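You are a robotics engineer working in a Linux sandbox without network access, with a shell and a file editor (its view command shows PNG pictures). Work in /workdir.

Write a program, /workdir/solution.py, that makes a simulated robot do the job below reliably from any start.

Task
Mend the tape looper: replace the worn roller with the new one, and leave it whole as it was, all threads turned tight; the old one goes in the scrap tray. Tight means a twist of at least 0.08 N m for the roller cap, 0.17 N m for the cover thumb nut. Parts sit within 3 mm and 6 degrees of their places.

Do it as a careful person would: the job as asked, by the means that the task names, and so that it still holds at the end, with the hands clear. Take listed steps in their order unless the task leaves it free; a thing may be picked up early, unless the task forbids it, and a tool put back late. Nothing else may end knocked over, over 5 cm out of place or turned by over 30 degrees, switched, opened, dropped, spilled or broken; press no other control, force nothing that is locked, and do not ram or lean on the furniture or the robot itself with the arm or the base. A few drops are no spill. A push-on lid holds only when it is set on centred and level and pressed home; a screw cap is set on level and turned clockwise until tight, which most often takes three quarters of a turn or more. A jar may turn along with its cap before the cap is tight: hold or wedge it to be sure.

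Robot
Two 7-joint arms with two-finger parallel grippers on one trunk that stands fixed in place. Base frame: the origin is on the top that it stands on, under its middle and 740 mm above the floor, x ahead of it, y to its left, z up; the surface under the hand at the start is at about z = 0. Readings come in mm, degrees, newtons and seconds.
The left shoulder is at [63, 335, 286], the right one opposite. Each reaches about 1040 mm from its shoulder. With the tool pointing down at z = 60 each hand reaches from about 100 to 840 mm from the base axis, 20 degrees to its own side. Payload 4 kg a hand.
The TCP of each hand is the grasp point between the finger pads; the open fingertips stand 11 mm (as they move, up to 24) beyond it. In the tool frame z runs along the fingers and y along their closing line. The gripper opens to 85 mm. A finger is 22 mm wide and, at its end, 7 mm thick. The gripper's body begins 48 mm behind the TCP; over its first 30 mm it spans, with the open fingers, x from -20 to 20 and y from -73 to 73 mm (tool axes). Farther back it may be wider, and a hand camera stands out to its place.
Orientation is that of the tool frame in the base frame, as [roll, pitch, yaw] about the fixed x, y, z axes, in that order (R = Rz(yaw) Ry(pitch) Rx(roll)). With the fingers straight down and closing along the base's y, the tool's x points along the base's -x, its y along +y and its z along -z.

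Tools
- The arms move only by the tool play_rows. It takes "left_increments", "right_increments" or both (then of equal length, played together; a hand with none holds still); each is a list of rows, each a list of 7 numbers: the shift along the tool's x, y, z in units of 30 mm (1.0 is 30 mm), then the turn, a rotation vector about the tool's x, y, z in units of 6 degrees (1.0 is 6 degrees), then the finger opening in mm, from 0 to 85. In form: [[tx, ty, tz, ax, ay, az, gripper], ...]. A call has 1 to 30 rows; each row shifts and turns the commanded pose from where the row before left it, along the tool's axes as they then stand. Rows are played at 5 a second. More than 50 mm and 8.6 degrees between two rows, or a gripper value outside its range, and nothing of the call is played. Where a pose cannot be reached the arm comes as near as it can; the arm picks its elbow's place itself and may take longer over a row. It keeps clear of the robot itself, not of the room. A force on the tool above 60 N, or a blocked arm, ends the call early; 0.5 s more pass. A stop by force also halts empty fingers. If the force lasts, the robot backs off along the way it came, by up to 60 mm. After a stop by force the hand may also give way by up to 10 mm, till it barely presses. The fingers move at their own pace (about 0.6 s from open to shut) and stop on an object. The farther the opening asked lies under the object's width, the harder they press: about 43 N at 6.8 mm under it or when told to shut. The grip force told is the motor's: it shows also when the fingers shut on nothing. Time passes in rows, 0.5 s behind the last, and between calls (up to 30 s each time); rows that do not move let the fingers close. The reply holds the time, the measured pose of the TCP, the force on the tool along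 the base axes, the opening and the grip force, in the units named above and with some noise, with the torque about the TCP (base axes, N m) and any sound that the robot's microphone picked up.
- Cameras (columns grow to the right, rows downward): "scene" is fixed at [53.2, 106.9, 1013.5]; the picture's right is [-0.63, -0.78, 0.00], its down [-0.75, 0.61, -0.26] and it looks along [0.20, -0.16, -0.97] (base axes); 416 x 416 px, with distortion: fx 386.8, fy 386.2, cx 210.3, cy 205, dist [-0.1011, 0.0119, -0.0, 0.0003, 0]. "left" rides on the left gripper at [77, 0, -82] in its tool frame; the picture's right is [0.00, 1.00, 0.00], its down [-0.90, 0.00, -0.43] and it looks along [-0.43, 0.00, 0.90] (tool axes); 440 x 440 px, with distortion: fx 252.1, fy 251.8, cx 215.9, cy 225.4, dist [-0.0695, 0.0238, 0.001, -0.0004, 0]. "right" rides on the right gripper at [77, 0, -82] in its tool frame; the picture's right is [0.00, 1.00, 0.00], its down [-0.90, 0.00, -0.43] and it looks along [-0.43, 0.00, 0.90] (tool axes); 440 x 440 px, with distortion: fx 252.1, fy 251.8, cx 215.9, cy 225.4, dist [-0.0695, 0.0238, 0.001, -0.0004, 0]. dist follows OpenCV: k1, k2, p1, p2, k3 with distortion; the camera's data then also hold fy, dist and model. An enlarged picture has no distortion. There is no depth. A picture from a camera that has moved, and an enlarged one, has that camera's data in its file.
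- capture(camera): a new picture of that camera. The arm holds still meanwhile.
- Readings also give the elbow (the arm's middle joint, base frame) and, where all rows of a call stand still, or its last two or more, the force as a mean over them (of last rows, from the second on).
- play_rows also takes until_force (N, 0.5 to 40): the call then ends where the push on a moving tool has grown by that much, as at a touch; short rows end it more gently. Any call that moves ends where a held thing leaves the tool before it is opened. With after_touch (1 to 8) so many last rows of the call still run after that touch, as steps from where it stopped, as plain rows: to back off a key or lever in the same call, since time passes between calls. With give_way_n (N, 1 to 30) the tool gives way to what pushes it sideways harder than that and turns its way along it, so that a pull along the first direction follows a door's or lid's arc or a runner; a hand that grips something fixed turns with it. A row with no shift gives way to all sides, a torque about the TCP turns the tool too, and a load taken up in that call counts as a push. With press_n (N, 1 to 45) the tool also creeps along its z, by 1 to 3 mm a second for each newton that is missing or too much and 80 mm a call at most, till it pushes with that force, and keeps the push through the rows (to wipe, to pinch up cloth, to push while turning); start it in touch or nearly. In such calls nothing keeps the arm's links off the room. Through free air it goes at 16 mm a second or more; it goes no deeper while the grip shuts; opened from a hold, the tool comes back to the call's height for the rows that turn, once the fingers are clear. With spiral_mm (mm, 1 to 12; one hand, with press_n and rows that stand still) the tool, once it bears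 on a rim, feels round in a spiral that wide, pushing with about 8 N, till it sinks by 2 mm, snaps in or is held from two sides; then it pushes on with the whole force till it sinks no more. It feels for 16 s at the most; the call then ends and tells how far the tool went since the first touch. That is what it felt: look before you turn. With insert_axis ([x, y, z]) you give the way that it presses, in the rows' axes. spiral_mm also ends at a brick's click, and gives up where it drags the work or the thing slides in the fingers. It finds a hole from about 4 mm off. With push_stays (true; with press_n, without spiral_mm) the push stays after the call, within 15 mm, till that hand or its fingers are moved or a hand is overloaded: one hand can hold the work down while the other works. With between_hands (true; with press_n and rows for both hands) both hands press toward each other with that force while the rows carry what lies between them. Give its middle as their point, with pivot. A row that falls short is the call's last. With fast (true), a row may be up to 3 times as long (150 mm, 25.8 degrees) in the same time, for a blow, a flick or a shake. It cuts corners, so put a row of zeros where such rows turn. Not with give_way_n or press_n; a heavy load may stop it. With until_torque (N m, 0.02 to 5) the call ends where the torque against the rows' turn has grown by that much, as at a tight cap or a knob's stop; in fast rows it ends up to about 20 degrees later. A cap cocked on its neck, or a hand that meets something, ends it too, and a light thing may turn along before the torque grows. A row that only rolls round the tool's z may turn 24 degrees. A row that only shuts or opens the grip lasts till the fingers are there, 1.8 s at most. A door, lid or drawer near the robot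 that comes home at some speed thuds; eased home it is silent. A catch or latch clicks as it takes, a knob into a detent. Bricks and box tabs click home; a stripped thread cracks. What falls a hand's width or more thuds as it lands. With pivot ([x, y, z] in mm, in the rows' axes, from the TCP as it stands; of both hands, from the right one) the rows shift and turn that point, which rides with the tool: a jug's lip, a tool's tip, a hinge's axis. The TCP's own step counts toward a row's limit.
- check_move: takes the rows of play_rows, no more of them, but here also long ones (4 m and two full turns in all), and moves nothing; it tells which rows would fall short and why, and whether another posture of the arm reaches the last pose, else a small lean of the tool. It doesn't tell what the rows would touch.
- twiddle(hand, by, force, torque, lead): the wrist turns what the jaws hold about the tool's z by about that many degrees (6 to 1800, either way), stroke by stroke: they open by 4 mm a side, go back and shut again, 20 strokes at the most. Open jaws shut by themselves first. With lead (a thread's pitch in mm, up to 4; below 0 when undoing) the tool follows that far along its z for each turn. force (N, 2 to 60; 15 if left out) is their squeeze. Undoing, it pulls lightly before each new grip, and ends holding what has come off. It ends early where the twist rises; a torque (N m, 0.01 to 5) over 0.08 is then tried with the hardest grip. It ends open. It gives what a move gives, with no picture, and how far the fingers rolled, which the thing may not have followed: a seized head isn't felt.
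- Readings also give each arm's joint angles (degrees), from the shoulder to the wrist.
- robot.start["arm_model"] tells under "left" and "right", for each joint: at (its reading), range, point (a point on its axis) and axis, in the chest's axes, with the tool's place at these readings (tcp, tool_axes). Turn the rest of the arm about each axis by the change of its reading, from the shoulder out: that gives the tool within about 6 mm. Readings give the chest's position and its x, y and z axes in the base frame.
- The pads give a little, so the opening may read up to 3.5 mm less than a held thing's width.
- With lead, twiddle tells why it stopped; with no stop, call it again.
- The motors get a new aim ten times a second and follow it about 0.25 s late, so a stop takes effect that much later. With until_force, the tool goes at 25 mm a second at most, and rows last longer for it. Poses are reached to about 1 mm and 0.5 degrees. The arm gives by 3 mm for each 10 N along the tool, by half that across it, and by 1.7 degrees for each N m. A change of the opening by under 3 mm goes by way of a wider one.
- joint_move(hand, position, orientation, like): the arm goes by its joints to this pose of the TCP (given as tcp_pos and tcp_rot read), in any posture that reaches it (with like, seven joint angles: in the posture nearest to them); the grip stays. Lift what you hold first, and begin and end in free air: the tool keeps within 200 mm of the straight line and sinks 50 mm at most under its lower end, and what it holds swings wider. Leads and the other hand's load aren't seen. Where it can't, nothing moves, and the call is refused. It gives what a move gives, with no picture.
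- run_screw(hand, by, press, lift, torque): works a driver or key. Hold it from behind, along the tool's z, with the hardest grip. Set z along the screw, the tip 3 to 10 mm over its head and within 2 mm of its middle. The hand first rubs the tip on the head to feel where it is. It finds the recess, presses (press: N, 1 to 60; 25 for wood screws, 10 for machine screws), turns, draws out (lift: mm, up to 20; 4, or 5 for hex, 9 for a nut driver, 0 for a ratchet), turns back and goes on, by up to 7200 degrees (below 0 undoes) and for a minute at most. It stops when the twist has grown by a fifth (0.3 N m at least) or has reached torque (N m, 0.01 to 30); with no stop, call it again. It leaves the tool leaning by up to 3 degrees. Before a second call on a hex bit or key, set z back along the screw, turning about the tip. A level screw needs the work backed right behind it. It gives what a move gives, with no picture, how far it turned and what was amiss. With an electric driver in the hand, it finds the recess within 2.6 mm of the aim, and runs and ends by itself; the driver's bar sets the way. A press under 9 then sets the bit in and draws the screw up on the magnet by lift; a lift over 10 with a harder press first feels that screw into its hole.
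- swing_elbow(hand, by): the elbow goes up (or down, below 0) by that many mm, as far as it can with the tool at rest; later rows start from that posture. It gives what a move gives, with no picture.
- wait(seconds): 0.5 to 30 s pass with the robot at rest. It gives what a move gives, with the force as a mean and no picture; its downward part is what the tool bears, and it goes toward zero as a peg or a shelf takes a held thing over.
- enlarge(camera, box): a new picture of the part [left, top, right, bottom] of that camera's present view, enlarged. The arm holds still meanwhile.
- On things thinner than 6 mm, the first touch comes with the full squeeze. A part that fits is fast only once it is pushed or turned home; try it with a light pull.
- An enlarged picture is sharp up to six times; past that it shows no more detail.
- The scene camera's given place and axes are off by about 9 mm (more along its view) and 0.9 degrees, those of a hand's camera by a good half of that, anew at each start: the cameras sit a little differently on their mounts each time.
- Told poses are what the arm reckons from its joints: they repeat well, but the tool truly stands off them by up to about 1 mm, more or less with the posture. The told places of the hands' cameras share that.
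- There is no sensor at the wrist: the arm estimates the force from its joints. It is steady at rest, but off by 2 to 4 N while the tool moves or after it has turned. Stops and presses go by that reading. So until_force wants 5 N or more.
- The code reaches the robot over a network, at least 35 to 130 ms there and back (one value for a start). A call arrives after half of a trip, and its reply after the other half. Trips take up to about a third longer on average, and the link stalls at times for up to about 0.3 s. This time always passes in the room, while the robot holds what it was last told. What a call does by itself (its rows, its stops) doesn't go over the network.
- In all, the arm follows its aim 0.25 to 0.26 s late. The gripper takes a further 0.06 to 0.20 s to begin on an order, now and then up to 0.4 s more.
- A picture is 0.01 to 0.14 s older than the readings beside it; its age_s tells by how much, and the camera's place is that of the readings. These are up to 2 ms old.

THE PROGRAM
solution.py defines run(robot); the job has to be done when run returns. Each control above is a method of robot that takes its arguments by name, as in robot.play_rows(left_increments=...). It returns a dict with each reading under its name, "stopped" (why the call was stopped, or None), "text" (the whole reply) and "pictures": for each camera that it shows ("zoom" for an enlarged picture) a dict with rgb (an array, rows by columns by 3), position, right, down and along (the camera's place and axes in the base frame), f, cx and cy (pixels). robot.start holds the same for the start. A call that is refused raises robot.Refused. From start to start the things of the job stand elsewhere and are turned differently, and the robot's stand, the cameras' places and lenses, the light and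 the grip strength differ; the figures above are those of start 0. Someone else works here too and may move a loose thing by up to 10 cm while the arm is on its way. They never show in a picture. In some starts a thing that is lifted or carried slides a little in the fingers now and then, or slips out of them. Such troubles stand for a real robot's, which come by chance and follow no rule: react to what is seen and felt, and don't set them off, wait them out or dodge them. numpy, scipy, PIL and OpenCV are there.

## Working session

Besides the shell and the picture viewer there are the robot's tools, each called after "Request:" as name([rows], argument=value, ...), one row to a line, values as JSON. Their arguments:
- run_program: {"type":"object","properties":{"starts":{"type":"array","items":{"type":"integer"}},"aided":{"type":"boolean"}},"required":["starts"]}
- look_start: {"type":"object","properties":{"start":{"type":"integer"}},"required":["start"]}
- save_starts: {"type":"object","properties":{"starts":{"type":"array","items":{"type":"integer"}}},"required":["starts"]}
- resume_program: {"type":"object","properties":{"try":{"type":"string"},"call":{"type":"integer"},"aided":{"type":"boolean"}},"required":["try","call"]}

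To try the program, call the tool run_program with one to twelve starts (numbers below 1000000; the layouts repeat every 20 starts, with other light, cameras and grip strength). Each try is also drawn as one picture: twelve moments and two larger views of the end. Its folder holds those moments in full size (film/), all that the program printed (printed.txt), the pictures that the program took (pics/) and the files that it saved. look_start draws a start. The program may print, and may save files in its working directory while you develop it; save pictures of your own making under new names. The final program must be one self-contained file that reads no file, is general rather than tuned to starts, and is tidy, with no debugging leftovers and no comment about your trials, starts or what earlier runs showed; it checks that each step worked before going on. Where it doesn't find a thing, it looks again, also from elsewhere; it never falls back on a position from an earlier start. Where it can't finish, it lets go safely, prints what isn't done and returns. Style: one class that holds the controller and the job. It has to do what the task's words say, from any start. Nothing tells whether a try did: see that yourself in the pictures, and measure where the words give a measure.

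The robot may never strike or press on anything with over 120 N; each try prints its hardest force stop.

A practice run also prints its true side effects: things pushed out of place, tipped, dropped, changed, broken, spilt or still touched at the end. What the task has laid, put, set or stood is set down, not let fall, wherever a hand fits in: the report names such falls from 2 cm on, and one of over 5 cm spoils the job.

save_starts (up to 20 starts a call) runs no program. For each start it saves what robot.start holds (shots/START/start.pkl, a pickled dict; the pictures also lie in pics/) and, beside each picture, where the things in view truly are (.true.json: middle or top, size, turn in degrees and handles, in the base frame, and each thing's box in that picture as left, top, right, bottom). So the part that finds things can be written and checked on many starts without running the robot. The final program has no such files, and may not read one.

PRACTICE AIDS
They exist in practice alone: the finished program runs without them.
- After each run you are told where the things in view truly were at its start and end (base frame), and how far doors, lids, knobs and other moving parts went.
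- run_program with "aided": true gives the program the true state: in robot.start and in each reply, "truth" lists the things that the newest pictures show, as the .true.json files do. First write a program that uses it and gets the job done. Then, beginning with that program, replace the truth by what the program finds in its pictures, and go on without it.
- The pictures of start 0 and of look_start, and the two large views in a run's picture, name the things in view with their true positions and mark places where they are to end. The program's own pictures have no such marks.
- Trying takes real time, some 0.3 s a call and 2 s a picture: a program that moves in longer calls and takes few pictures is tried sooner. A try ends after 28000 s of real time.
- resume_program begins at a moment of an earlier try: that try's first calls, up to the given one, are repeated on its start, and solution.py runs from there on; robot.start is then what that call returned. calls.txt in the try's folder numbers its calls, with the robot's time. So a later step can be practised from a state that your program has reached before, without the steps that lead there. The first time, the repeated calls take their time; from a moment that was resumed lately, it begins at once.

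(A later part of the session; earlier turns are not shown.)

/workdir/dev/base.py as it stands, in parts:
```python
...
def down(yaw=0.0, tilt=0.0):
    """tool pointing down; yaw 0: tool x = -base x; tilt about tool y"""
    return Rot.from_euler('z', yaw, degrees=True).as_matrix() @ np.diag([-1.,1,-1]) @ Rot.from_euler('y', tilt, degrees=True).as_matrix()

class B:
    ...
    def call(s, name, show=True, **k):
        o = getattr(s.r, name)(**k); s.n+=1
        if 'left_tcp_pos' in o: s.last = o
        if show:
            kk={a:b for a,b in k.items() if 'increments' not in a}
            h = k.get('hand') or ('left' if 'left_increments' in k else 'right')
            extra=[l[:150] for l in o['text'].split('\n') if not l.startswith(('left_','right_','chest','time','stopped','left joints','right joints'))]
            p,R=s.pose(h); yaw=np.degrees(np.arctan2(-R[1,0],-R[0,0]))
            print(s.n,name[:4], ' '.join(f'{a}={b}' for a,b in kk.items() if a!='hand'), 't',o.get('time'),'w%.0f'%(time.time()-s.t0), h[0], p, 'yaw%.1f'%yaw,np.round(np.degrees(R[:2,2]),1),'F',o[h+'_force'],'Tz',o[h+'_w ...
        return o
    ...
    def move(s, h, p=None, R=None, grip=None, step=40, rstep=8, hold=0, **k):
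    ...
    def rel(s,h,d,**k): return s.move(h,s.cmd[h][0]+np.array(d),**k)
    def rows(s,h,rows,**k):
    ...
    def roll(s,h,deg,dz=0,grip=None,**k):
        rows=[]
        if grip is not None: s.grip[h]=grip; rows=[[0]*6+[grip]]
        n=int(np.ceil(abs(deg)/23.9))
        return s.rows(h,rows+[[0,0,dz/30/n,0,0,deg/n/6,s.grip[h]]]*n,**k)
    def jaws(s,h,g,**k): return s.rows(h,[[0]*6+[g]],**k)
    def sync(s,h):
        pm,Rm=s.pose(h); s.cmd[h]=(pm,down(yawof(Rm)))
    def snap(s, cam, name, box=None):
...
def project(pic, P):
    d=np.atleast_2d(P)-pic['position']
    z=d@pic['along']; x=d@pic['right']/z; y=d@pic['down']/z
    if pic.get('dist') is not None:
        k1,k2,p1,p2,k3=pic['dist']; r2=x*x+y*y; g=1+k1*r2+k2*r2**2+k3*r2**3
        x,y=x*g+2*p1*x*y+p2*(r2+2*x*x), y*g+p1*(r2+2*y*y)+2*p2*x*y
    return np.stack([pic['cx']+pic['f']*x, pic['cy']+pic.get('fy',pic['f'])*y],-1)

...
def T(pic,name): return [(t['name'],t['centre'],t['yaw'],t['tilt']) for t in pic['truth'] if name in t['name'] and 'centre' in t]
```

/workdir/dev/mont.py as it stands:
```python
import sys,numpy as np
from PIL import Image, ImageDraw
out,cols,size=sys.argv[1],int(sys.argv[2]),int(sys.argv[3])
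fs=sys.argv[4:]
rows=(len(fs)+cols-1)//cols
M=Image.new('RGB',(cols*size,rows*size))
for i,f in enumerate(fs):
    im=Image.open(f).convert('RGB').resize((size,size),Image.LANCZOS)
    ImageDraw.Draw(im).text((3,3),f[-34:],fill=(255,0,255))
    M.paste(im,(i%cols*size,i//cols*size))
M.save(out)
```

View /tmp/m.png

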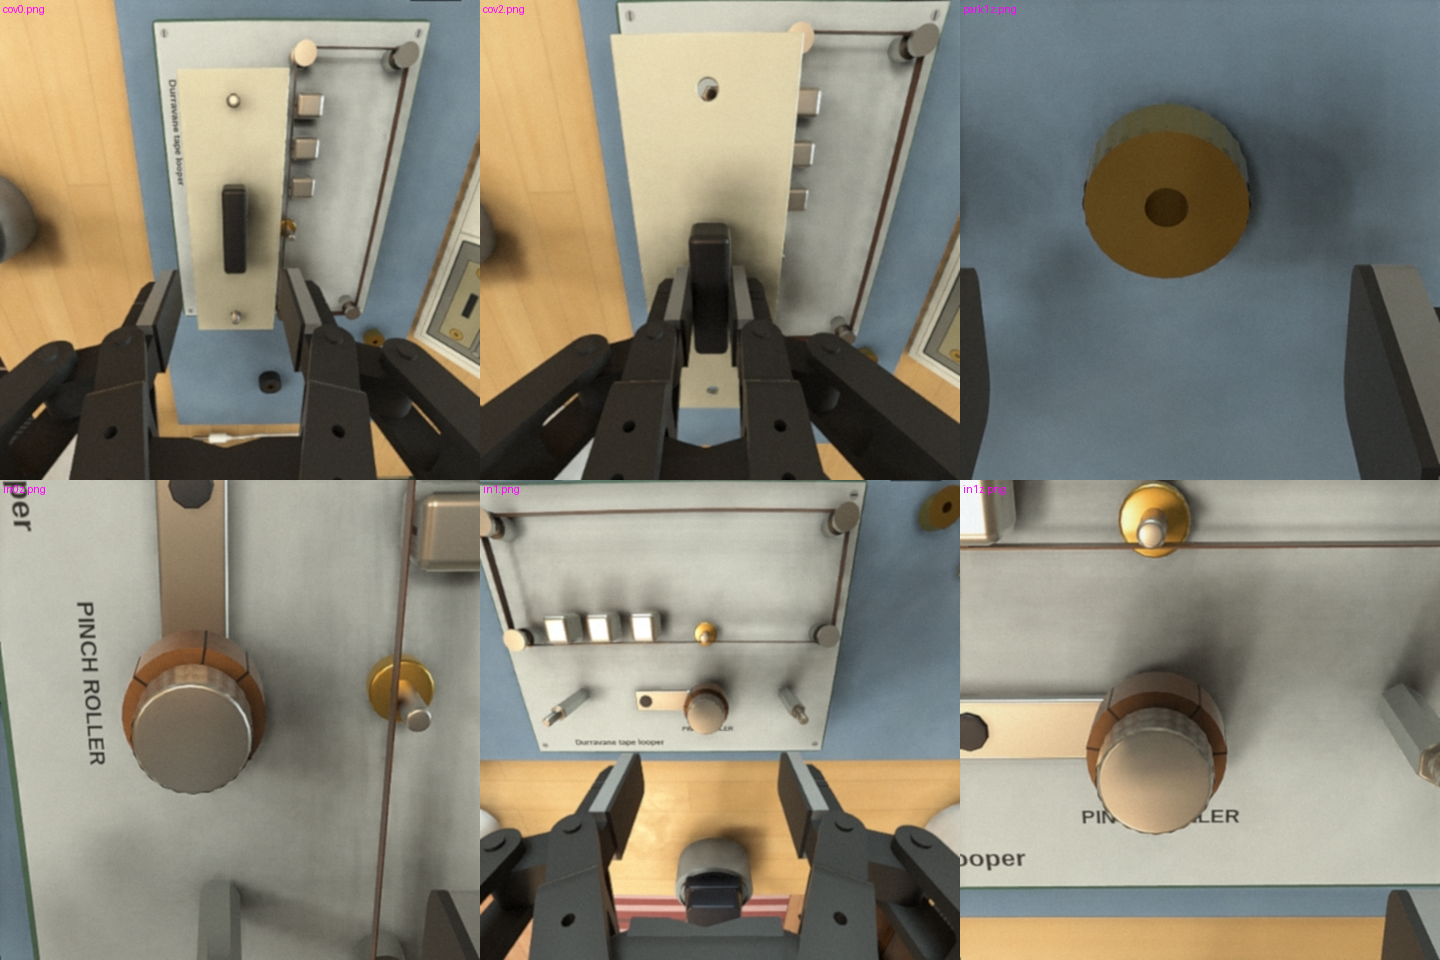

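```bash
cd /workdir; cat >> dev/base.py <<'E'
np.set_printoptions(suppress=True,precision=2)
import builtins
def print(*a):
    with open('log.txt','a') as f: builtins.print(*a,file=f)
E
sed -i "s/(o\['stopped'\] or '')\[:90\]/(o['stopped'] or '').replace('the force on the tool changed by as much as was asked','FORCE').split('; the commanded')[0][:200]/" dev/base.py
cat dev/base.py > solution.py; cat >> solution.py <<'E'
def look(b,H,name,P,w=40):
    pic=dict(b.r.start['pictures'][H]) if False else b.snap(H,name)
    u,v=project(pic,P)[0]
    return b.snap(H,name+'z',[u-w,v-w,u+w,v+w])
def run(robot):
    b=B(robot); H='right'; b.sync(H); b.sync('left')
    x,y=265,4
    b.move(H,[x,y,160],down(-240),grip=32,show=False)
    b.move(H,[x,y,109],step=15,hold=1)
    for i in range(10):
        b.roll(H,-300,-.83,grip=17 if i==0 else 21,show=i==0)
        print(T(b.snap(H,f'c{i}',[160,230,280,350]),'cap'))
        if i>=3:
            p=b.cmd[H][0]
            b.jaws(H,0,show=False)
            o=b.rel(H,[0,0,6],step=2,until_force=7)
            if not o['stopped']: break
        b.roll(H,300,grip=31,show=i==0)
    b.rel(H,[0,0,45],show=False); print(T(b.snap(H,'heldcap',[160,230,280,350]),'cap'))
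    b.move(H,[350,-150,170],down(-90),show=False)
    b.move(H,[350,-150,42],show=False)
    b.rel(H,[0,0,-12],step=1.5,until_force=6)
    b.jaws(H,45,show=False); b.rel(H,[0,0,40],hold=1,show=False); print(T(look(b,H,'parkcap',[350,-150,22]),'cap'))
    b.rel(H,[0,0,100],show=False)
    b.move(H,[x,y,140],grip=45,hold=1,show=False); look(b,H,'worn',[x,y,82])
    b.move(H,[x,y,92],step=15,hold=1); b.jaws(H,0)
    b.rel(H,[0,0,30],step=3,until_force=10);print(T(b.snap(H,'heldworn',[160,230,280,350]),'worn'))
    b.rel(H,[0,0,45],show=False)
    b.move(H,[400,290,170],show=False); b.move(H,[400,290,46]); b.rel(H,[0,0,-12],step=1.5,until_force=6)
    b.jaws(H,45,show=False); b.rel(H,[0,0,50],hold=1,show=False); print(T(look(b,H,'tray',[400,290,28],60),'worn'))
    b.rel(H,[0,0,80],show=False); b.move(H,[x,y,170],show=False)
    for yaw in (-90,-180):
        b.move(H,[x,y,135],down(yaw),grip=45,hold=1,show=False); look(b,H,f'pin{-yaw}',[x,y,85],37)
    b.move(H,[x,y,150],down(-90),show=False);b.move(H,[270,-55,150],hold=1,show=False); look(b,H,'stud',[270,-55,108],37)
    b.move(H,[320,-253,150],down(-90),grip=45,show=False)
    b.move(H,[320,-253,75],hold=1,show=False);print(T(look(b,H,'new',[320,-253,24]),'new'))
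    b.move(H,[320,-253,35],step=15,hold=1);b.jaws(H,0)
    b.rel(H,[0,0,130],show=False)
    b.move(H,[x,y,165],show=False);b.move(H,[x,y,135],hold=1);print(T(look(b,H,'heldnew',[x,y,105],60),'new'))
    for h in ('left','right'):
      for P in ([148,-244,35],[194,-261,35],[221,-327,35],[139,-146,35],[170,-157,35],[181,-91,35],[246,-297,35],[274,-230,35]):
        p0,R0=b.cmd[h]; rows=[]
        for Q in ([330,0,250],[330,P[1],250],[P[0],P[1],150],P):
            rows.append([*map(float,R0.T@(np.array(Q)-p0)/30),0,0,0,b.grip[h]]); p0=np.array(Q)
        if h=='right': print(h,P,robot.check_move(**{h+'_increments':rows})['text'][:400])
E
```

```text
(no output)
```

Request:
resume_program(try="005_start1", call=124, aided=true)

```text
start 1: the program ran to its end; ended at 348 s after 71 calls; force stops 0; side effects: tl roller is still touched; picture: runs/006_start1/film.png
truly, at the start (base frame, mm): new roller middle [320.0, -253.0, 17.0], turned 24.0 degrees; roller cover middle [270.0, 23.0, 109.0], turned -90.0 degrees; cover thumb nut middle [270.0, 102.0, 110.0], turned -90.0 degrees; cover thumb nut middle [270.0, -55.0, 110.0], turned -90.0 degrees; scrap tray top [405.0, 300.0, 13.0], turned -90.0 degrees; tape looper leaflet middle [613.0, 30.0, 133.0], turned -90.0 degrees; scrap tray middle [405.0, 300.0, 20.0], turned -90.0 degrees; tape looper middle [310.0, 30.0, 61.0], turned -90.0 degrees; repair project board middle [340.0, 30.0, 5.0], turned -90.0 degrees
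truly, at the end (base frame, mm): new roller middle [264.0, 3.0, 118.0], turned 24.0 degrees; roller cover middle [391.0, -300.0, 20.0], turned -90.0 degrees; roller cap middle [350.0, -150.0, 16.0], turned -135.0 degrees; cover thumb nut middle [450.0, -169.0, 17.0], turned -15.0 degrees; worn roller middle [266.0, 5.0, 75.0], turned -89.0 degrees; scrap tray top [389.0, 299.0, 13.0], turned -91.0 degrees; tape looper middle [310.0, 30.0, 61.0], turned -90.0 degrees; repair project board middle [340.0, 30.0, 5.0], turned -90.0 degrees; scrap tray middle [389.0, 299.0, 20.0], turned -91.0 degrees; tape looper leaflet middle [613.0, 30.0, 133.0], turned -90.0 degrees
```

```bash
cd /workdir/runs/006*; cat log.txt | cut -c1-500; python3 /workdir/dev/mont.py /tmp/m.png 4 400 heldcap.png parkcapz.png wornz.png trayz.png pin90z.png studz.png newz.png heldnewz.png
```

```text
2 play  t 256.8 w5 r [264.9   3.5 107.8] yaw119.9 [-0.2 -0.1] F [0.6, 0.9, -0.1] Tz -0.11 g 32.0 0.2 J7 -128.1 
3 play  t 262.2 w22 r [265.4   4.3 109.2] yaw59.8 [-0.1 -0.1] F [9.1, 1.1, -1.8] Tz 0.58 g 24.8 29.1 J7 116.8 
[('roller cap', [265.0, 4.0, 90.0], -150.0, 0)]
5 play  t 267.3 w30 r [265.5   4.  110.1] yaw119.4 [0.1 0. ] F [0.0, -0.1, -0.8] Tz 0.0 g 31.4 0.1 J7 -63.2 
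[('roller cap', [265.0, 4.0, 91.0], 142.0, 0)]
[('roller cap', [265.0, 4.0, 92.0], 74.0, 0)]
[('roller cap', [265.0, 5.0, 93.0], 14.0, 0)]
15 play until_force=7 t 293.6 w123 r [265.1   3.9 119.5] yaw59.9 [0.2 0.1] F [0.6, -1.3, -0.7] Tz -0.13 g 24.8 34.1 J7 121.8 
[('roller cap', [265.0, 4.0, 145.0], 14.0, 0)]
20 play until_force=6 t 302.6 w152 r [ 349.5 -149.9   33.6] yaw-89.9 [ 0.1 -0.1] F [0.2, -0.9, 1.4] Tz -0.19 g 24.8 34.8 J7 6.9 
[('roller cap', [350.0, -150.0, 16.0], -135.0, 0)]
29 play  t 309.8 w167 r [264.7   3.7  93.6] yaw-90.0 [ 0. -0.] F [0.9, -0.6, -1.2] Tz 0.03 g 45.5 0.1 J7 -6.2 
30 play  t 311.4 w171 r [265.1   3.8  93.8] yaw-90.1 [ 0.3 -0. ] F [4.3, -0.3, -0.7] Tz -0.08 g 31.4 35.5 J7 -6.5 
31 play until_force=10 t 313.8 w175 r [264.4   4.2 117.6] yaw-90.0 [0.1 0.1] F [-2.4, 0.4, 0.4] Tz -0.08 g 0.0 27.5 J7 -4.7 stopped in row 9 (right hand): the held thing left the tool
[('worn roller', [266.0, 5.0, 75.0], -89.0, 0)]
35 play  t 318.9 w191 r [400.5 290.8  46.8] yaw-90.1 [0.2 0.1] F [-1.6, -0.1, 1.7] Tz 0.05 g 0.0 27.4 J7 17.5 
36 play until_force=6 t 321.1 w196 r [400.4 290.7  36.7] yaw-90.1 [ 0.1 -0. ] F [0.9, -0.7, 2.8] Tz 0.01 g 0.0 25.8 J7 17.4 
[]
[('new roller', [320.0, -253.0, 17.0], 24.0, 0)]
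57 play  t 341.3 w241 r [ 319.2 -252.6   35.4] yaw-90.2 [ 0.2 -0. ] F [0.2, 0.4, -1.7] Tz 0.0 g 44.9 0.1 J7 11.4 
58 play  t 342.9 w245 r [ 319.1 -252.6   35.3] yaw-90.2 [ 0.2 -0. ] F [0.6, 0.3, -1.2] Tz 0.09 g 32.0 35.4 J7 11.3 
61 play  t 347.2 w257 r [263.5   3.7 135.9] yaw-90.2 [ 0.3 -0. ] F [1.0, 0.9, -1.5] Tz 0.13 g 32.0 35.4 J7 -2.3 
[('new roller', [264.0, 3.0, 118.0], 24.0, 0)]
right [148, -244, 35] right hand would fall short: row 3, 4 (row 3: joint 4 at its end (1 is at the shoulder); short by 32.0 mm and 0.0 degrees; no clear posture reaches the last pose from here; it does with the tool turned by [0.0, 30.0, 0.0] degrees about the base axes)
right [194, -261, 35] right hand would fall short: row 3, 4 (row 3: joint 4 at its end (1 is at the shoulder); short by 8.0 mm and 0.0 degrees; no clear posture reaches the last pose from here; it does with the tool turned by [0.0, 30.0, 0.0] degrees about the base axes)
right [221, -327, 35] right hand would fall short: row 4 (row 4: joint 4 at its end (1 is at the shoulder); short by 113.0 mm and 0.0 degrees; no clear posture reaches the last pose from here; it does with the tool turned by [0.0, 15.0, 0.0] degrees about the base axes)
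right [139, -146, 35] right hand would fall short: row 4 (row 4: joint 4 at its end (1 is at the shoulder); short by 66.0 mm and 0.0 degrees; no clear posture reaches the last pose from here; it does with the tool turned by [0.0, 15.0, 0.0] degrees about the base axes)
right [170, -157, 35] right hand would fall short: row 4 (row 4: joint 4 at its end (1 is at the shoulder); short by 54.0 mm and 0.0 degrees; no clear posture reaches the last pose from here; it does with the tool turned by [0.0, 15.0, 0.0] degrees about the base axes)
right [181, -91, 35] every row is in reach
right [246, -297, 35] right hand would fall short: row 4 (row 4: joint 4 at its end (1 is at the shoulder); short by 83.0 mm and 0.0 degrees; no clear posture reaches the last pose from here; it does with the tool turned by [0.0, 15.0, 0.0] degrees about the base axes)
right [274, -230, 35] every row is in reach
```

View /tmp/m.png

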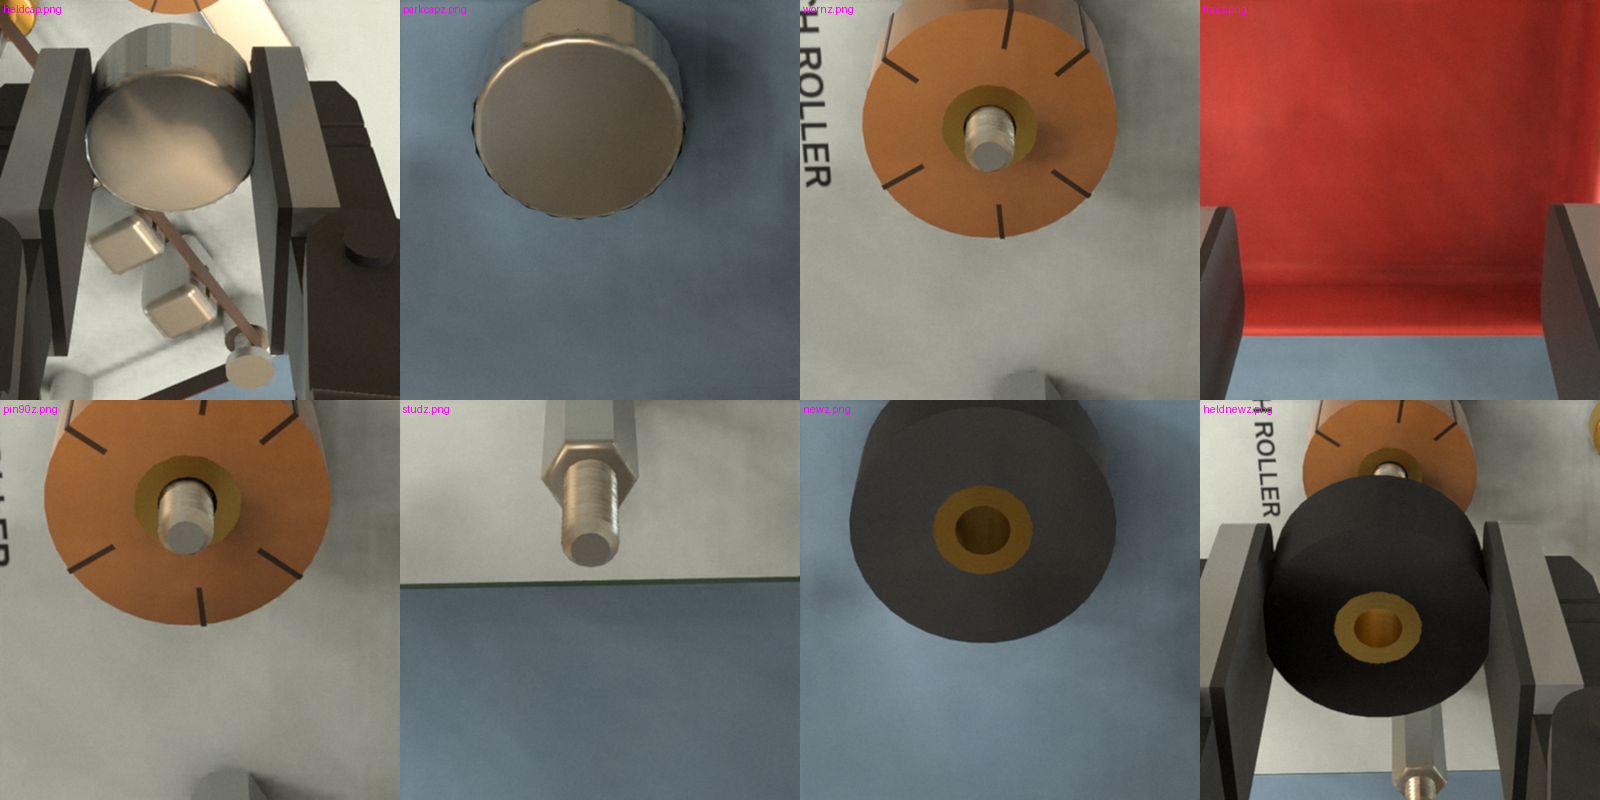

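```bash
cd /workdir; cat >> dev/base.py <<'E'
def look(b,H,name,P,w=40):
    pic=b.snap(H,name)
    u,v=project(pic,P)[0]
    return b.snap(H,name+'z',[u-w,v-w,u+w,v+w])
E
cat dev/base.py > solution.py; cat >> solution.py <<'E'
HB=[160,220,280,340]
def run(robot):
    b=B(robot); H='right'; b.sync(H); b.sync('left')
    def tr(n): return T(b.snap('scene','tmp'),n)
    def th(n,name): return T(b.snap(H,name,HB),n)
    x,y=265,4
    b.move(H,[x,y,160],down(-240),grip=32,show=False)
    b.move(H,[x,y,109],step=15,hold=1,show=False)
    for i in range(10):
        b.roll(H,-300,-.83,grip=17 if i==0 else 21,show=False)
        if i>=2:
            b.jaws(H,0,show=False)
            o=b.rel(H,[0,0,6],step=2,until_force=7)
            if not o['stopped']: break
        b.roll(H,300,grip=31,show=False)
    b.rel(H,[0,0,45],show=False)
    b.move(H,[350,-150,170],down(-90),show=False)
    b.move(H,[350,-150,42],show=False)
    b.rel(H,[0,0,-12],step=1.5,until_force=6)
    b.jaws(H,45,show=False); b.rel(H,[0,0,140],hold=1,show=False)
    b.move(H,[x,y,160],grip=45,hold=1,show=False)
    for i in range(3):
        b.move(H,[x,y,93],step=15,hold=1,grip=42,show=False); b.jaws(H,0)
        o=b.rel(H,[0,0,30],step=3,until_force=10);print(th('worn','heldworn'))
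        if not o['stopped']: break
        b.jaws(H,42)
    b.rel(H,[0,0,45],show=False); print(tr('tray'))
    b.move(H,[400,290,170],show=False); print(tr('tray')); b.snap(H,'overtray')
    c=tr('tray')[0][1]
    b.move(H,[c[0],c[1],46]); b.rel(H,[0,0,-12],step=1.5,until_force=6); print(tr('tray'))
    b.jaws(H,42,show=False); b.rel(H,[0,0,50],hold=1,show=False); print(T(look(b,H,'tray',[c[0],c[1],28],60),'worn'),tr('tray'))
    b.rel(H,[0,0,80],show=False); b.move(H,[x,y,170],show=False)
    for yaw in (-90,-180):
        b.move(H,[x,y,135],down(yaw),grip=45,hold=1,show=False); look(b,H,f'pin{-yaw}',[x,y,85],37)
    b.move(H,[x,y,150],down(-90),show=False)
    b.move(H,[320,-253,150],down(-90),grip=45,show=False); c=T(b.snap(H,'tmp'),'new')[0][1]; print(c)
    b.move(H,[c[0],c[1],75],hold=1,show=False)
    b.move(H,[c[0],c[1],35],step=15,hold=1,show=False);b.jaws(H,0)
    b.rel(H,[0,0,130],show=False)
    b.move(H,[x,y,165],show=False);b.move(H,[x,y,122],hold=1)
    for dx,dy in ((0,0),(1,1),(2,0),(0,2),(3,0)):
        b.move(H,[x+dx,y+dy,122],hold=1,show=False); print(dx,dy,th('new','tmp'))
        b.move(H,[x+dx,y+dy,108],step=1.5,until_force=6)
        if dx<3: b.move(H,[x+dx,y+dy,122],step=4,show=False)
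    b.rows(H,[[0]*7]*5,press_n=8,spiral_mm=4); print(th('new','newon'),tr('looper'))
    b.rel(H,[0,0,-20],step=2,until_force=8)
    b.jaws(H,42); b.move(H,[x,y,140],hold=1,show=False); print(T(look(b,H,'newseat',[x,y,82]),'new'))
    b.move(H,[x,y,165],show=False)
    b.move(H,[350,-150,165],show=False); c=T(b.snap(H,'tmp'),'cap')[0][1]; print(c)
    b.move(H,[c[0],c[1],75],show=False);b.move(H,[c[0],c[1],35],step=15,hold=1,show=False);b.jaws(H,0)
    b.rel(H,[0,0,130],show=False)
    b.move(H,[x,y,165],down(50),show=False);b.move(H,[x,y,122],hold=1); print(th('cap','capabove'))
    b.move(H,[x,y,108],step=1.5,until_force=6); print(th('cap','capon'))
    b.rel(H,[0,0,-1])
    for i in range(3):
        b.roll(H,290,.8,grip=20); print(th('cap',f'capon{i}'))
        b.roll(H,-290,grip=31,show=False)
    b.roll(H,50,show=False)
    for i in range(3):
        o=b.call('twiddle',hand=H,by=720,lead=1,force=15,torque=0.12); print(th('cap',f'captight{i}'))
        if o['stopped']: break
    print(o['text'])
    o=b.call('twiddle',hand=H,by=90,lead=1,force=15,torque=0.12); print(th('cap',f'captight{i}'),tr('looper'))
E
```

```text
(no output)
```

Request:
resume_program(try="005_start1", call=124, aided=true)

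```text
start 1: the program ran to its end; ended at 458 s after 110 calls; force stops 0; side effects: none; picture: runs/007_start1/film.png
truly, at the start (base frame, mm): new roller middle [320.0, -253.0, 17.0], turned 24.0 degrees; roller cover middle [270.0, 23.0, 109.0], turned -90.0 degrees; cover thumb nut middle [270.0, 102.0, 110.0], turned -90.0 degrees; cover thumb nut middle [270.0, -55.0, 110.0], turned -90.0 degrees; scrap tray top [405.0, 300.0, 13.0], turned -90.0 degrees; tape looper leaflet middle [613.0, 30.0, 133.0], turned -90.0 degrees; scrap tray middle [405.0, 300.0, 20.0], turned -90.0 degrees; tape looper middle [310.0, 30.0, 61.0], turned -90.0 degrees; repair project board middle [340.0, 30.0, 5.0], turned -90.0 degrees
truly, at the end (base frame, mm): new roller middle [265.0, 4.0, 75.0], turned 24.0 degrees; roller cover middle [391.0, -300.0, 20.0], turned -90.0 degrees; roller cap middle [265.0, 5.0, 89.0], turned 7.0 degrees; cover thumb nut middle [450.0, -169.0, 17.0], turned -15.0 degrees; worn roller middle [406.0, 302.0, 21.0], turned -90.0 degrees; scrap tray top [406.0, 301.0, 13.0], turned -90.0 degrees; tape looper middle [310.0, 30.0, 61.0], turned -90.0 degrees; repair project board middle [340.0, 30.0, 5.0], turned -90.0 degrees; tape looper leaflet middle [613.0, 30.0, 133.0], turned -90.0 degrees; scrap tray middle [406.0, 301.0, 20.0], turned -90.0 degrees
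```

```bash
cd /workdir/runs/007*; cat log.txt | grep -v '^left_\|^chest' | cut -c1-400; python3 /workdir/dev/mont.py /tmp/m.png 4 400 heldworn.png overtray.png pin90z.png pin180z.png newseatz.png capon.png captight0.png trayz.png
```

```text
9 play until_force=7 t 283.7 w89 r [265.2   3.9 112.2] yaw59.7 [0.1 0. ] F [-0.3, -0.1, -0.6] Tz 0.03 g 24.4 34.0 J7 121.3 stopped in row 3 (right hand): FORCE
13 play until_force=7 t 295.3 w114 r [264.6   3.8 119.9] yaw59.9 [ 0.2 -0. ] F [-0.5, 0.6, -1.3] Tz 0.07 g 24.8 34.0 J7 124.4 
17 play until_force=6 t 304.3 w134 r [ 349.7 -150.8   33.3] yaw-90.0 [-0.1  0. ] F [-0.2, 1.0, 1.2] Tz 0.08 g 24.8 34.7 J7 12.2 stopped in row 8 (right hand): FORCE
22 play  t 311.4 w144 r [265.2   3.4  92.8] yaw-90.0 [ 0.1 -0. ] F [2.9, -1.0, 1.1] Tz 0.05 g 31.4 35.7 J7 -2.9 
23 play until_force=10 t 313.9 w150 r [264.8   3.7 123. ] yaw-90.0 [ 0. -0.] F [-2.5, 0.3, -1.2] Tz -0.19 g 31.4 36.5 J7 0.3 
[('worn roller', [265.0, 5.0, 105.0], -90.0, 2)]
[('scrap tray', [405.0, 300.0, 20.0], -90.0, 0)]
[('scrap tray', [405.0, 300.0, 20.0], -90.0, 0)]
31 play  t 319.8 w167 r [405.2 300.1  45. ] yaw-90.0 [ 0.  -0.1] F [-0.7, 1.3, -1.2] Tz -0.09 g 31.4 36.1 J7 21.9 
32 play until_force=6 t 322.2 w171 r [406.1 301.   38.4] yaw-90.0 [ 0.2 -0. ] F [0.1, 0.2, 1.8] Tz 0.1 g 31.4 35.9 J7 21.7 stopped in row 8 (right hand): FORCE
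[('scrap tray', [406.0, 301.0, 20.0], -90.0, 0)]
[('worn roller', [406.0, 302.0, 21.0], -90.0, 0)] [('scrap tray', [406.0, 301.0, 20.0], -90.0, 0)]
[320.0, -253.0, 17.0]
52 play  t 343.4 w212 r [ 320.6 -252.3   35.9] yaw-90.1 [0.  0.1] F [0.8, -1.6, 1.1] Tz 0.05 g 32.0 36.0 J7 40.7 
55 play  t 348.0 w221 r [265.2   4.  122.9] yaw-90.1 [0.  0.1] F [-1.1, -0.3, -0.7] Tz 0.0 g 32.0 35.9 J7 8.2 
0 0 [('new roller', [265.0, 4.0, 104.0], 24.0, 0)]
58 play until_force=6 t 351.6 w228 r [265.4   4.5 109. ] yaw-90.1 [0.  0.1] F [-0.9, 0.4, -1.4] Tz 0.12 g 32.0 35.3 J7 7.1 
1 1 [('new roller', [267.0, 5.0, 103.0], 24.0, 0)]
62 play until_force=6 t 356.2 w237 r [266.5   5.4 116.3] yaw-90.1 [0.  0.1] F [1.0, 0.2, 0.4] Tz -0.13 g 32.0 35.4 J7 7.9 stopped in row 8 (right hand): FORCE
2 0 [('new roller', [267.0, 4.0, 103.0], 24.0, 0)]
66 play until_force=6 t 360.3 w244 r [268.1   4.3 116.4] yaw-90.1 [0.  0.1] F [-1.2, 0.9, 1.3] Tz 0.04 g 32.0 35.7 J7 8.1 stopped in row 7 (right hand): FORCE
0 2 [('new roller', [265.0, 6.0, 102.0], 24.0, 0)]
70 play until_force=6 t 364.4 w251 r [265.3   6.5 116.4] yaw-90.1 [0.  0.1] F [-0.3, 1.2, 0.1] Tz 0.07 g 32.0 35.1 J7 7.7 stopped in row 8 (right hand): FORCE
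3 0 [('new roller', [268.0, 4.0, 102.0], 24.0, 0)]
74 play until_force=6 t 368.6 w260 r [268.9   4.1 116.3] yaw-90.1 [0.  0.1] F [-2.1, 0.7, -1.2] Tz -0.06 g 32.0 36.2 J7 8.3 stopped in row 7 (right hand): FORCE
75 play press_n=8 spiral_mm=4 t 376.9 w279 r [265.    3.7  93.9] yaw-90.1 [0.9 0.2] F [0.1, 0.9, 1.3] Tz 0.02 g 32.0 35.6 J7 4.9 stopped in row 5 (right hand): it sank and bears again, or is held from two sides the right tool went since the first touch: [-3.9, -0.4, -22.4]
[('new roller', [265.0, 4.0, 75.0], 24.0, 1)] [('tape looper', [310.0, 30.0, 61.0], -90.0, 0), ('tape looper leaflet', [613.0, 30.0, 133.0], -90.0, 0)]
78 play until_force=8 t 378.5 w284 r [264.9   3.8  93.9] yaw-90.1 [0.9 0.2] F [0.4, 0.1, -0.1] Tz 0.02 g 32.0 35.8 J7 4.9 stopped in row 4 (right hand): FORCE
79 play  t 379.5 w285 r [264.9   3.7  93.9] yaw-90.1 [0.9 0.2] F [0.7, 0.0, -0.9] Tz -0.03 g 41.6 0.3 J7 4.9 
[('new roller', [265.0, 4.0, 75.0], 24.0, 0)]
[350.0, -151.0, 16.0]
88 play  t 387.2 w297 r [ 350.8 -150.6   35.9] yaw-90.0 [0.8 0.2] F [1.2, 0.2, 0.2] Tz -0.02 g 24.8 35.6 J7 25.7 
91 play  t 393.9 w310 r [264.2   4.4 121.9] yaw49.9 [0.9 0.1] F [6.2, -0.6, -5.0] Tz 0.46 g 24.8 35.9 J7 123.7 
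[('roller cap', [265.0, 5.0, 101.0], 5.0, 2)]
93 play until_force=6 t 396.4 w317 r [264.6   3.7 112.8] yaw49.9 [0.8 0.1] F [-0.2, 0.3, 1.2] Tz 0.01 g 24.8 35.8 J7 123.0 stopped in row 9 (right hand): FORCE
[('roller cap', [265.0, 4.0, 92.0], 5.0, 0)]
95 play  t 397.3 w320 r [264.6   3.7 112.8] yaw49.9 [0.8 0.1] F [-0.9, -2.9, 4.1] Tz -0.04 g 24.8 35.4 J7 123.0 
96 play  t 402.3 w336 r [265.4   3.8 111.5] yaw119.8 [0.9 0.3] F [-7.3, -2.9, 5.9] Tz -0.71 g 24.8 15.3 J7 -65.4 
[('roller cap', [265.0, 4.0, 92.0], 75.0, 0)]
99 play  t 412.6 w366 r [265.1   4.4 109.8] yaw119.9 [0.8 0.4] F [-7.1, -0.4, 4.8] Tz -0.63 g 24.8 17.1 J7 -62.3 
[('roller cap', [265.0, 4.0, 91.0], 144.0, 0)]
102 play  t 422.6 w389 r [264.9   4.3 108.1] yaw119.8 [0.9 0.3] F [-7.1, -1.5, 3.6] Tz -0.79 g 24.8 16.6 J7 -67.6 
[('roller cap', [265.0, 4.0, 90.0], -141.0, 0)]
106 twid by=720 lead=1 force=15 torque=0.12 t 446.5 w439 r [265.1   4.1 107.3] yaw-153.9 [0.9 0.3] F [-6.3, 0.8, 3.8] Tz -0.75 g 37.6 0.1 J7 -34.5 the twist at the wrist rose to the torque asked for fingers rolled: 197.0 strokes: 3
[('roller cap', [265.0, 5.0, 89.0], 8.0, 0)]
time: 446.5
right_tcp_pos: [265.1, 4.1, 107.3]
right_tcp_rot: [179.9, -0.9, 26.1]
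right_force: [-6.3, 0.8, 3.8]
right_mean force: [-6.5, 0.91, 4.0]
right_wrist_torque: [-0.24, -1.25, -0.75]
right_opening: 37.6
right_grip_force: 0.1
right_joint angles: [57.6, 27.0, -1.5, 114.0, 2.0, 38.3, -34.5]
right_elbow: [167.0, -171.9, 661.0]
fingers rolled: 197.0
strokes: 3
stopped: the twist at the wrist rose to the torque asked for
108 twid by=90 lead=1 force=15 torque=0.12 t 458.0 w468 r [265.1   4.1 107.4] yaw-155.5 [0.8 0.4] F [-7.3, 0.0, 3.9] Tz -0.72 g 37.6 0.1 J7 -35.7 the twist at the wrist rose to the torque asked for fingers rolled: 2.0 strokes: 2
[('roller cap', [265.0, 5.0, 89.0], 7.0, 0)] [('tape looper', [310.0, 30.0, 61.0], -90.0, 0), ('tape looper leaflet', [613.0, 30.0, 133.0], -90.0, 0)]
```

View /tmp/m.png

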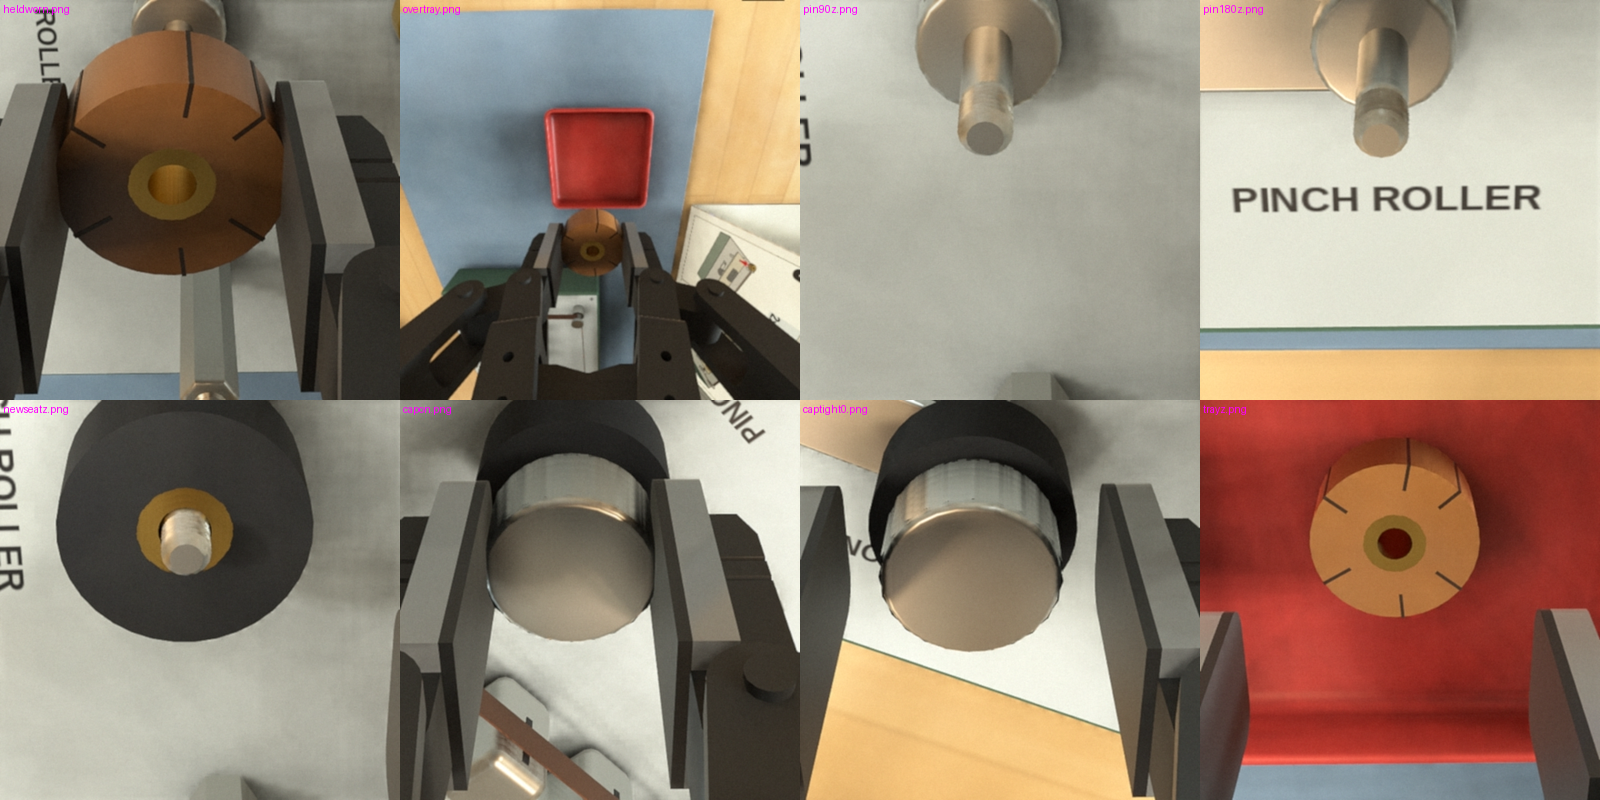

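```bash
cd /workdir; cat > dev/vis.py <<'E'
import numpy as np, cv2, pickle
from scipy.spatial.transform import Rotation as Rot
from scipy.optimize import least_squares
from scipy import ndimage
np.set_printoptions(suppress=True,precision=2,linewidth=160)
def load(f,cal=np.zeros(6)):
    p=pickle.load(open(f,'rb')); return mk(p,cal)
def mk(p,cal=np.zeros(6)):
    A=np.column_stack([p['right'],p['down'],p['along']])
    v=dict(p); v['eye']=p['position']+A@cal[:3]; v['axes']=A@Rot.from_rotvec(np.radians(cal[3:])).as_matrix()
    return v
def project(v,P):
    d=(np.asarray(P)-v['eye'])@v['axes']; z=np.maximum(d[...,2],1.0); x=d[...,0]/z; y=d[...,1]/z
    if v.get('dist') is not None:
        k1,k2,p1,p2,k3=v['dist']; r2=x*x+y*y; g=1+r2*(k1+r2*(k2+r2*k3))
        x,y=x*g+2*p1*x*y+p2*(r2+2*x*x), y*g+p1*(r2+2*y*y)+2*p2*x*y
    return np.stack([v['cx']+v['f']*x, v['cy']+v.get('fy',v['f'])*y],-1)
def plan(v,z,c,half,res):
    xs=np.arange(-half[0],half[0],res)[::-1]+c[0]; ys=np.arange(-half[1],half[1],res)[::-1]+c[1]
    X,Y=np.meshgrid(xs,ys,indexing='ij')
    uv=project(v,np.stack([X,Y,0*X+z],-1)).astype(np.float32)
    return cv2.remap(v['rgb'],uv[...,0],uv[...,1],cv2.INTER_CUBIC)
def ring(r,z=0,n=60):
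    a=np.linspace(0,2*np.pi,n,endpoint=False)
    return np.c_[r*np.cos(a),r*np.sin(a),0*a+z],np.c_[-np.sin(a),np.cos(a),0*a]
def edges(v,P,T,reach):
    uv=project(v,P); t=project(v,P+.1*T)-uv; t/=np.linalg.norm(t,axis=1)[:,None]; n=np.c_[t[:,1],-t[:,0]]
    s=np.arange(-reach,reach+.01,.25)
    g=(uv[:,None]+s[None,:,None]*n[:,None]).astype(np.float32)
    im=cv2.GaussianBlur(np.sqrt(v['rgb'].astype(np.float32)),(0,0),1.0)
    pr=cv2.remap(im,g[...,0],g[...,1],cv2.INTER_LINEAR)
    d=np.linalg.norm(ndimage.gaussian_filter1d(pr,2,axis=1,order=1,mode='nearest'),axis=2)
    k=d.argmax(1)
    return uv+s[k][:,None]*n,n,d.max(1)
E
cat > /tmp/a.py <<'E'
import sys; sys.path.insert(0,'/workdir/dev')
from vis import *
D='/workdir/runs/005_start1/'
obs=[]
for k in range(10):
    v=load(D+f'n{k}z.pkl'); c=np.array([270,-55 if k<5 else 102,118.])
    # coarse
    P,T=ring(12.5); P2,T2=ring(3.3,0,30)
    im=cv2.GaussianBlur(np.sqrt(v['rgb'].astype(np.float32)),(0,0),3); gm=np.sqrt((cv2.Sobel(im,-1,1,0)**2+cv2.Sobel(im,-1,0,1)**2).sum(2)); gm=gm/(gm+np.median(gm)*4)
    G=np.stack(np.meshgrid(np.arange(-10,10,.5),np.arange(-10,10,.5),np.arange(-6,7,3)),-1).reshape(-1,3)+c
    uv=np.clip(project(v,G[:,None]+np.r_[P,P2]).round().astype(int),0,439); c=G[gm[uv[...,1],uv[...,0]].mean(1).argmax()]
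    for reach in (8,5,3):
        e,n,w=edges(v,c+np.r_[P,P2],np.r_[T,T2],reach)
        r=least_squares(lambda q:((project(v,q[:3]+np.r_[P,P2*q[3]/3.3])-e)*n).sum(1),[*c,3.3],loss='cauchy',f_scale=.5); c=r.x[:3]
    print(k,r.x,np.median(abs(r.fun)).round(2), v['readings']['right_tcp_pos'],v['readings']['right_tcp_rot'],v['f'],v['cx'],v['cy'],np.round(v['box']))
    obs.append((v,e,n))
def res(q,ks,free):
    out=[]
    for k in ks:
        v,e,n=obs[k]; vv=mk(v,q[:6]); c=np.r_[q[6:8] if k<5 else q[8:10],q[10] if free else 118]
        out.append(((project(vv,c+np.r_[P*q[11]/12.5,P2*q[12]/3.3])-e)*n).sum(1))
    return np.concatenate(out)
for ks,free in ((range(10),1),(range(10),0),(range(5),0),(range(5,10),0)):
    r=least_squares(res,[0]*6+[270,-55,270,102,118,12.5,3.3],args=(ks,free),loss='soft_l1'); print(r.x,np.median(abs(r.fun)))
    o=[]
    for k in range(10):
        v,e,n=obs[k]; vv=mk(v,r.x[:6]); z=r.x[10]
        o.append(least_squares(lambda q:((project(vv,np.r_[q,z]+np.r_[P*r.x[11]/12.5,P2*r.x[12]/3.3])-e)*n).sum(1),[270,0],loss='soft_l1').x-[270,-55 if k<5 else 102])
    print(np.array(o).T)
E
python3 /tmp/a.py
```

```text
0 [267.32 -44.84 117.57   3.31] 0.27 [269.7, -55.0, 241.0] [180.0, 0.1, 90.2] 1378.1 219.2 326.9 [176. 167. 256. 247.]
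1 [260.12 -57.23 117.53   3.3 ] 0.22 [270.1, -55.2, 160.1] [-179.9, -0.2, -180.0] 1099.4 223.9 80.6 [166. 208. 266. 308.]
2 [267.59 -45.01 117.76   3.32] 0.24 [269.7, -55.0, 160.8] [-179.8, 0.0, 89.9] 1099.4 219.3 80.6 [167. 207. 267. 307.]
3 [279.7  -52.67 117.76   3.27] 0.21 [269.9, -54.9, 160.4] [-179.8, 0.2, 0.0] 1098.5 214.8 85.0 [167. 207. 267. 307.]
4 [276.57 -62.88 118.25   3.25] 0.2 [270.2, -55.3, 159.8] [-180.0, 0.1, -60.1] 1099.4 223.9 80.6 [165. 207. 265. 307.]
5 [267.77 111.83 117.67   3.3 ] 0.24 [269.3, 102.5, 239.4] [-180.0, 0.2, 90.3] 1376.6 219.2 321.4 [177. 168. 257. 248.]
6 [260.17  99.52 117.64   3.31] 0.25 [269.2, 102.3, 158.5] [180.0, -0.1, -179.8] 1098.5 228.2 67.3 [164. 211. 264. 311.]
7 [267.86 111.43 117.67   3.3 ] 0.24 [269.4, 102.4, 159.0] [-179.8, 0.1, 90.2] 1098.5 215.0 71.9 [168. 209. 268. 309.]
8 [280.04 103.89 117.69   3.27] 0.23 [269.6, 101.6, 159.5] [-179.9, 0.1, 0.0] 1098.5 219.3 85.0 [166. 207. 266. 307.]
9 [277.12  93.75 117.84   3.28] 0.25 [269.2, 101.8, 159.1] [179.9, 0.0, -60.2] 1099.4 232.5 80.6 [164. 207. 264. 307.]
[ -2.51  44.91 -74.25  -0.49   1.65  -2.52 270.01 -54.99 270.41 101.71 204.12  12.62   3.31] 0.44432332953580356
[[-0.02  0.25  0.02  0.01 -0.17  0.43  0.37  0.37  0.35  0.58]
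 [ 0.04  0.03  0.02  0.04 -0.06 -0.32 -0.27 -0.24 -0.23 -0.43]]
[ -1.09   8.11   3.02  -0.35   1.16  -2.12 269.75 -54.99 270.16 101.64   1.48  12.64   3.32] 0.5951072785202095
[[  0.4   63.19   0.33 -64.18 -33.21   1.61  65.25   1.84 -63.14 -31.05]
 [-39.25   0.43 -63.41  -0.94  54.67 -40.22  -0.26 -65.75  -1.44  53.75]]
[ 28.61  13.5    5.7   -0.34  -9.52  19.83 269.65 -54.99 116.99 114.32 118.    13.62   3.58] 0.5539476147363789
[[-0.35 -0.22 -0.37 -0.39 -0.42 -0.31 -0.6  -0.35 -0.09 -0.14]
 [ 0.   -0.    0.08  0.1  -0.15 -0.52 -0.62 -0.72 -0.74 -1.28]]
[-48.54  25.4   11.5   -0.21  19.47 -40.08 414.32   1.51 270.41 102.73 118.    17.65   4.64] 0.5064174452858019
[[-0.53 -0.07 -0.09  0.22 -0.24  0.41  0.45  0.39  0.31  0.54]
 [ 0.33 -0.1   0.43  0.44 -0.24  0.73  0.86  0.7   0.81  0.56]]
```

```bash
cd /workdir; python3 - <<'E'
s=open('/tmp/a.py').read()
s=s[:s.index('def res(')].replace("    print(k,r.x","    #print(k,r.x")
s+='''
def res(q):
    out=[q[:3]/5,q[3:6]/.15]
    for k in range(10):
        v,e,n=obs[k]; vv=mk(v,q[:6]); c=np.r_[q[6:8] if k<5 else q[8:10],118]
        out.append(((project(vv,c+np.r_[P*q[10]/12.5,P2*q[11]/3.3])-e)*n).sum(1)*.2)
    return np.concatenate(out)
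r=least_squares(res,[0]*6+[270,-55,270,102,12.5,3.3],loss='soft_l1'); print(r.x); cal=r.x[:6]; np.save('/tmp/cal1.npy',cal)
from PIL import Image
def pl(f,z,c,half,res,step):
    v=load('/workdir/runs/'+f+'.pkl',cal); im=plan(v,z,c,(half,half),res).copy(); n=im.shape[0]
    for i in np.arange(-(half//step)*step,half,step):
        for j in np.arange(-(half//step)*step,half,step):
            cv2.circle(im,(int(round((half-j)/res-1)),int(round((half-i)/res-1))),1,(255,0,255) if i and j else (0,255,0),-1)
    return cv2.resize(im,(700,700))
Image.fromarray(np.vstack([np.hstack([pl('005_start1/in1',57,(310,30),140,.4,20),pl('005_start1/cov0',102,(270,23.5),105,.3,20)]),
 np.hstack([pl('005_start1/in0',57,(310,30),140,.4,20),np.vstack([np.hstack([cv2.resize(pl(*a),(350,350)) for a in row]) for row in (
   [('007_start1/pin90z',89.5,(265,4),14,.04,2),('007_start1/pin90z',67,(265,4),14,.04,2)],[('006_start1/studz',113,(270,-55),14,.04,2),('006_start1/studz',98,(270,-55),14,.04,2)])])])])).save('/tmp/m.png')
'''
open('/tmp/b.py','w').write(s)
E
python3 /tmp/b.py
```

```text
[  1.92   8.74   4.32  -0.16   0.1    0.04 269.73 -55.   270.11 101.59  12.52   3.28]
```

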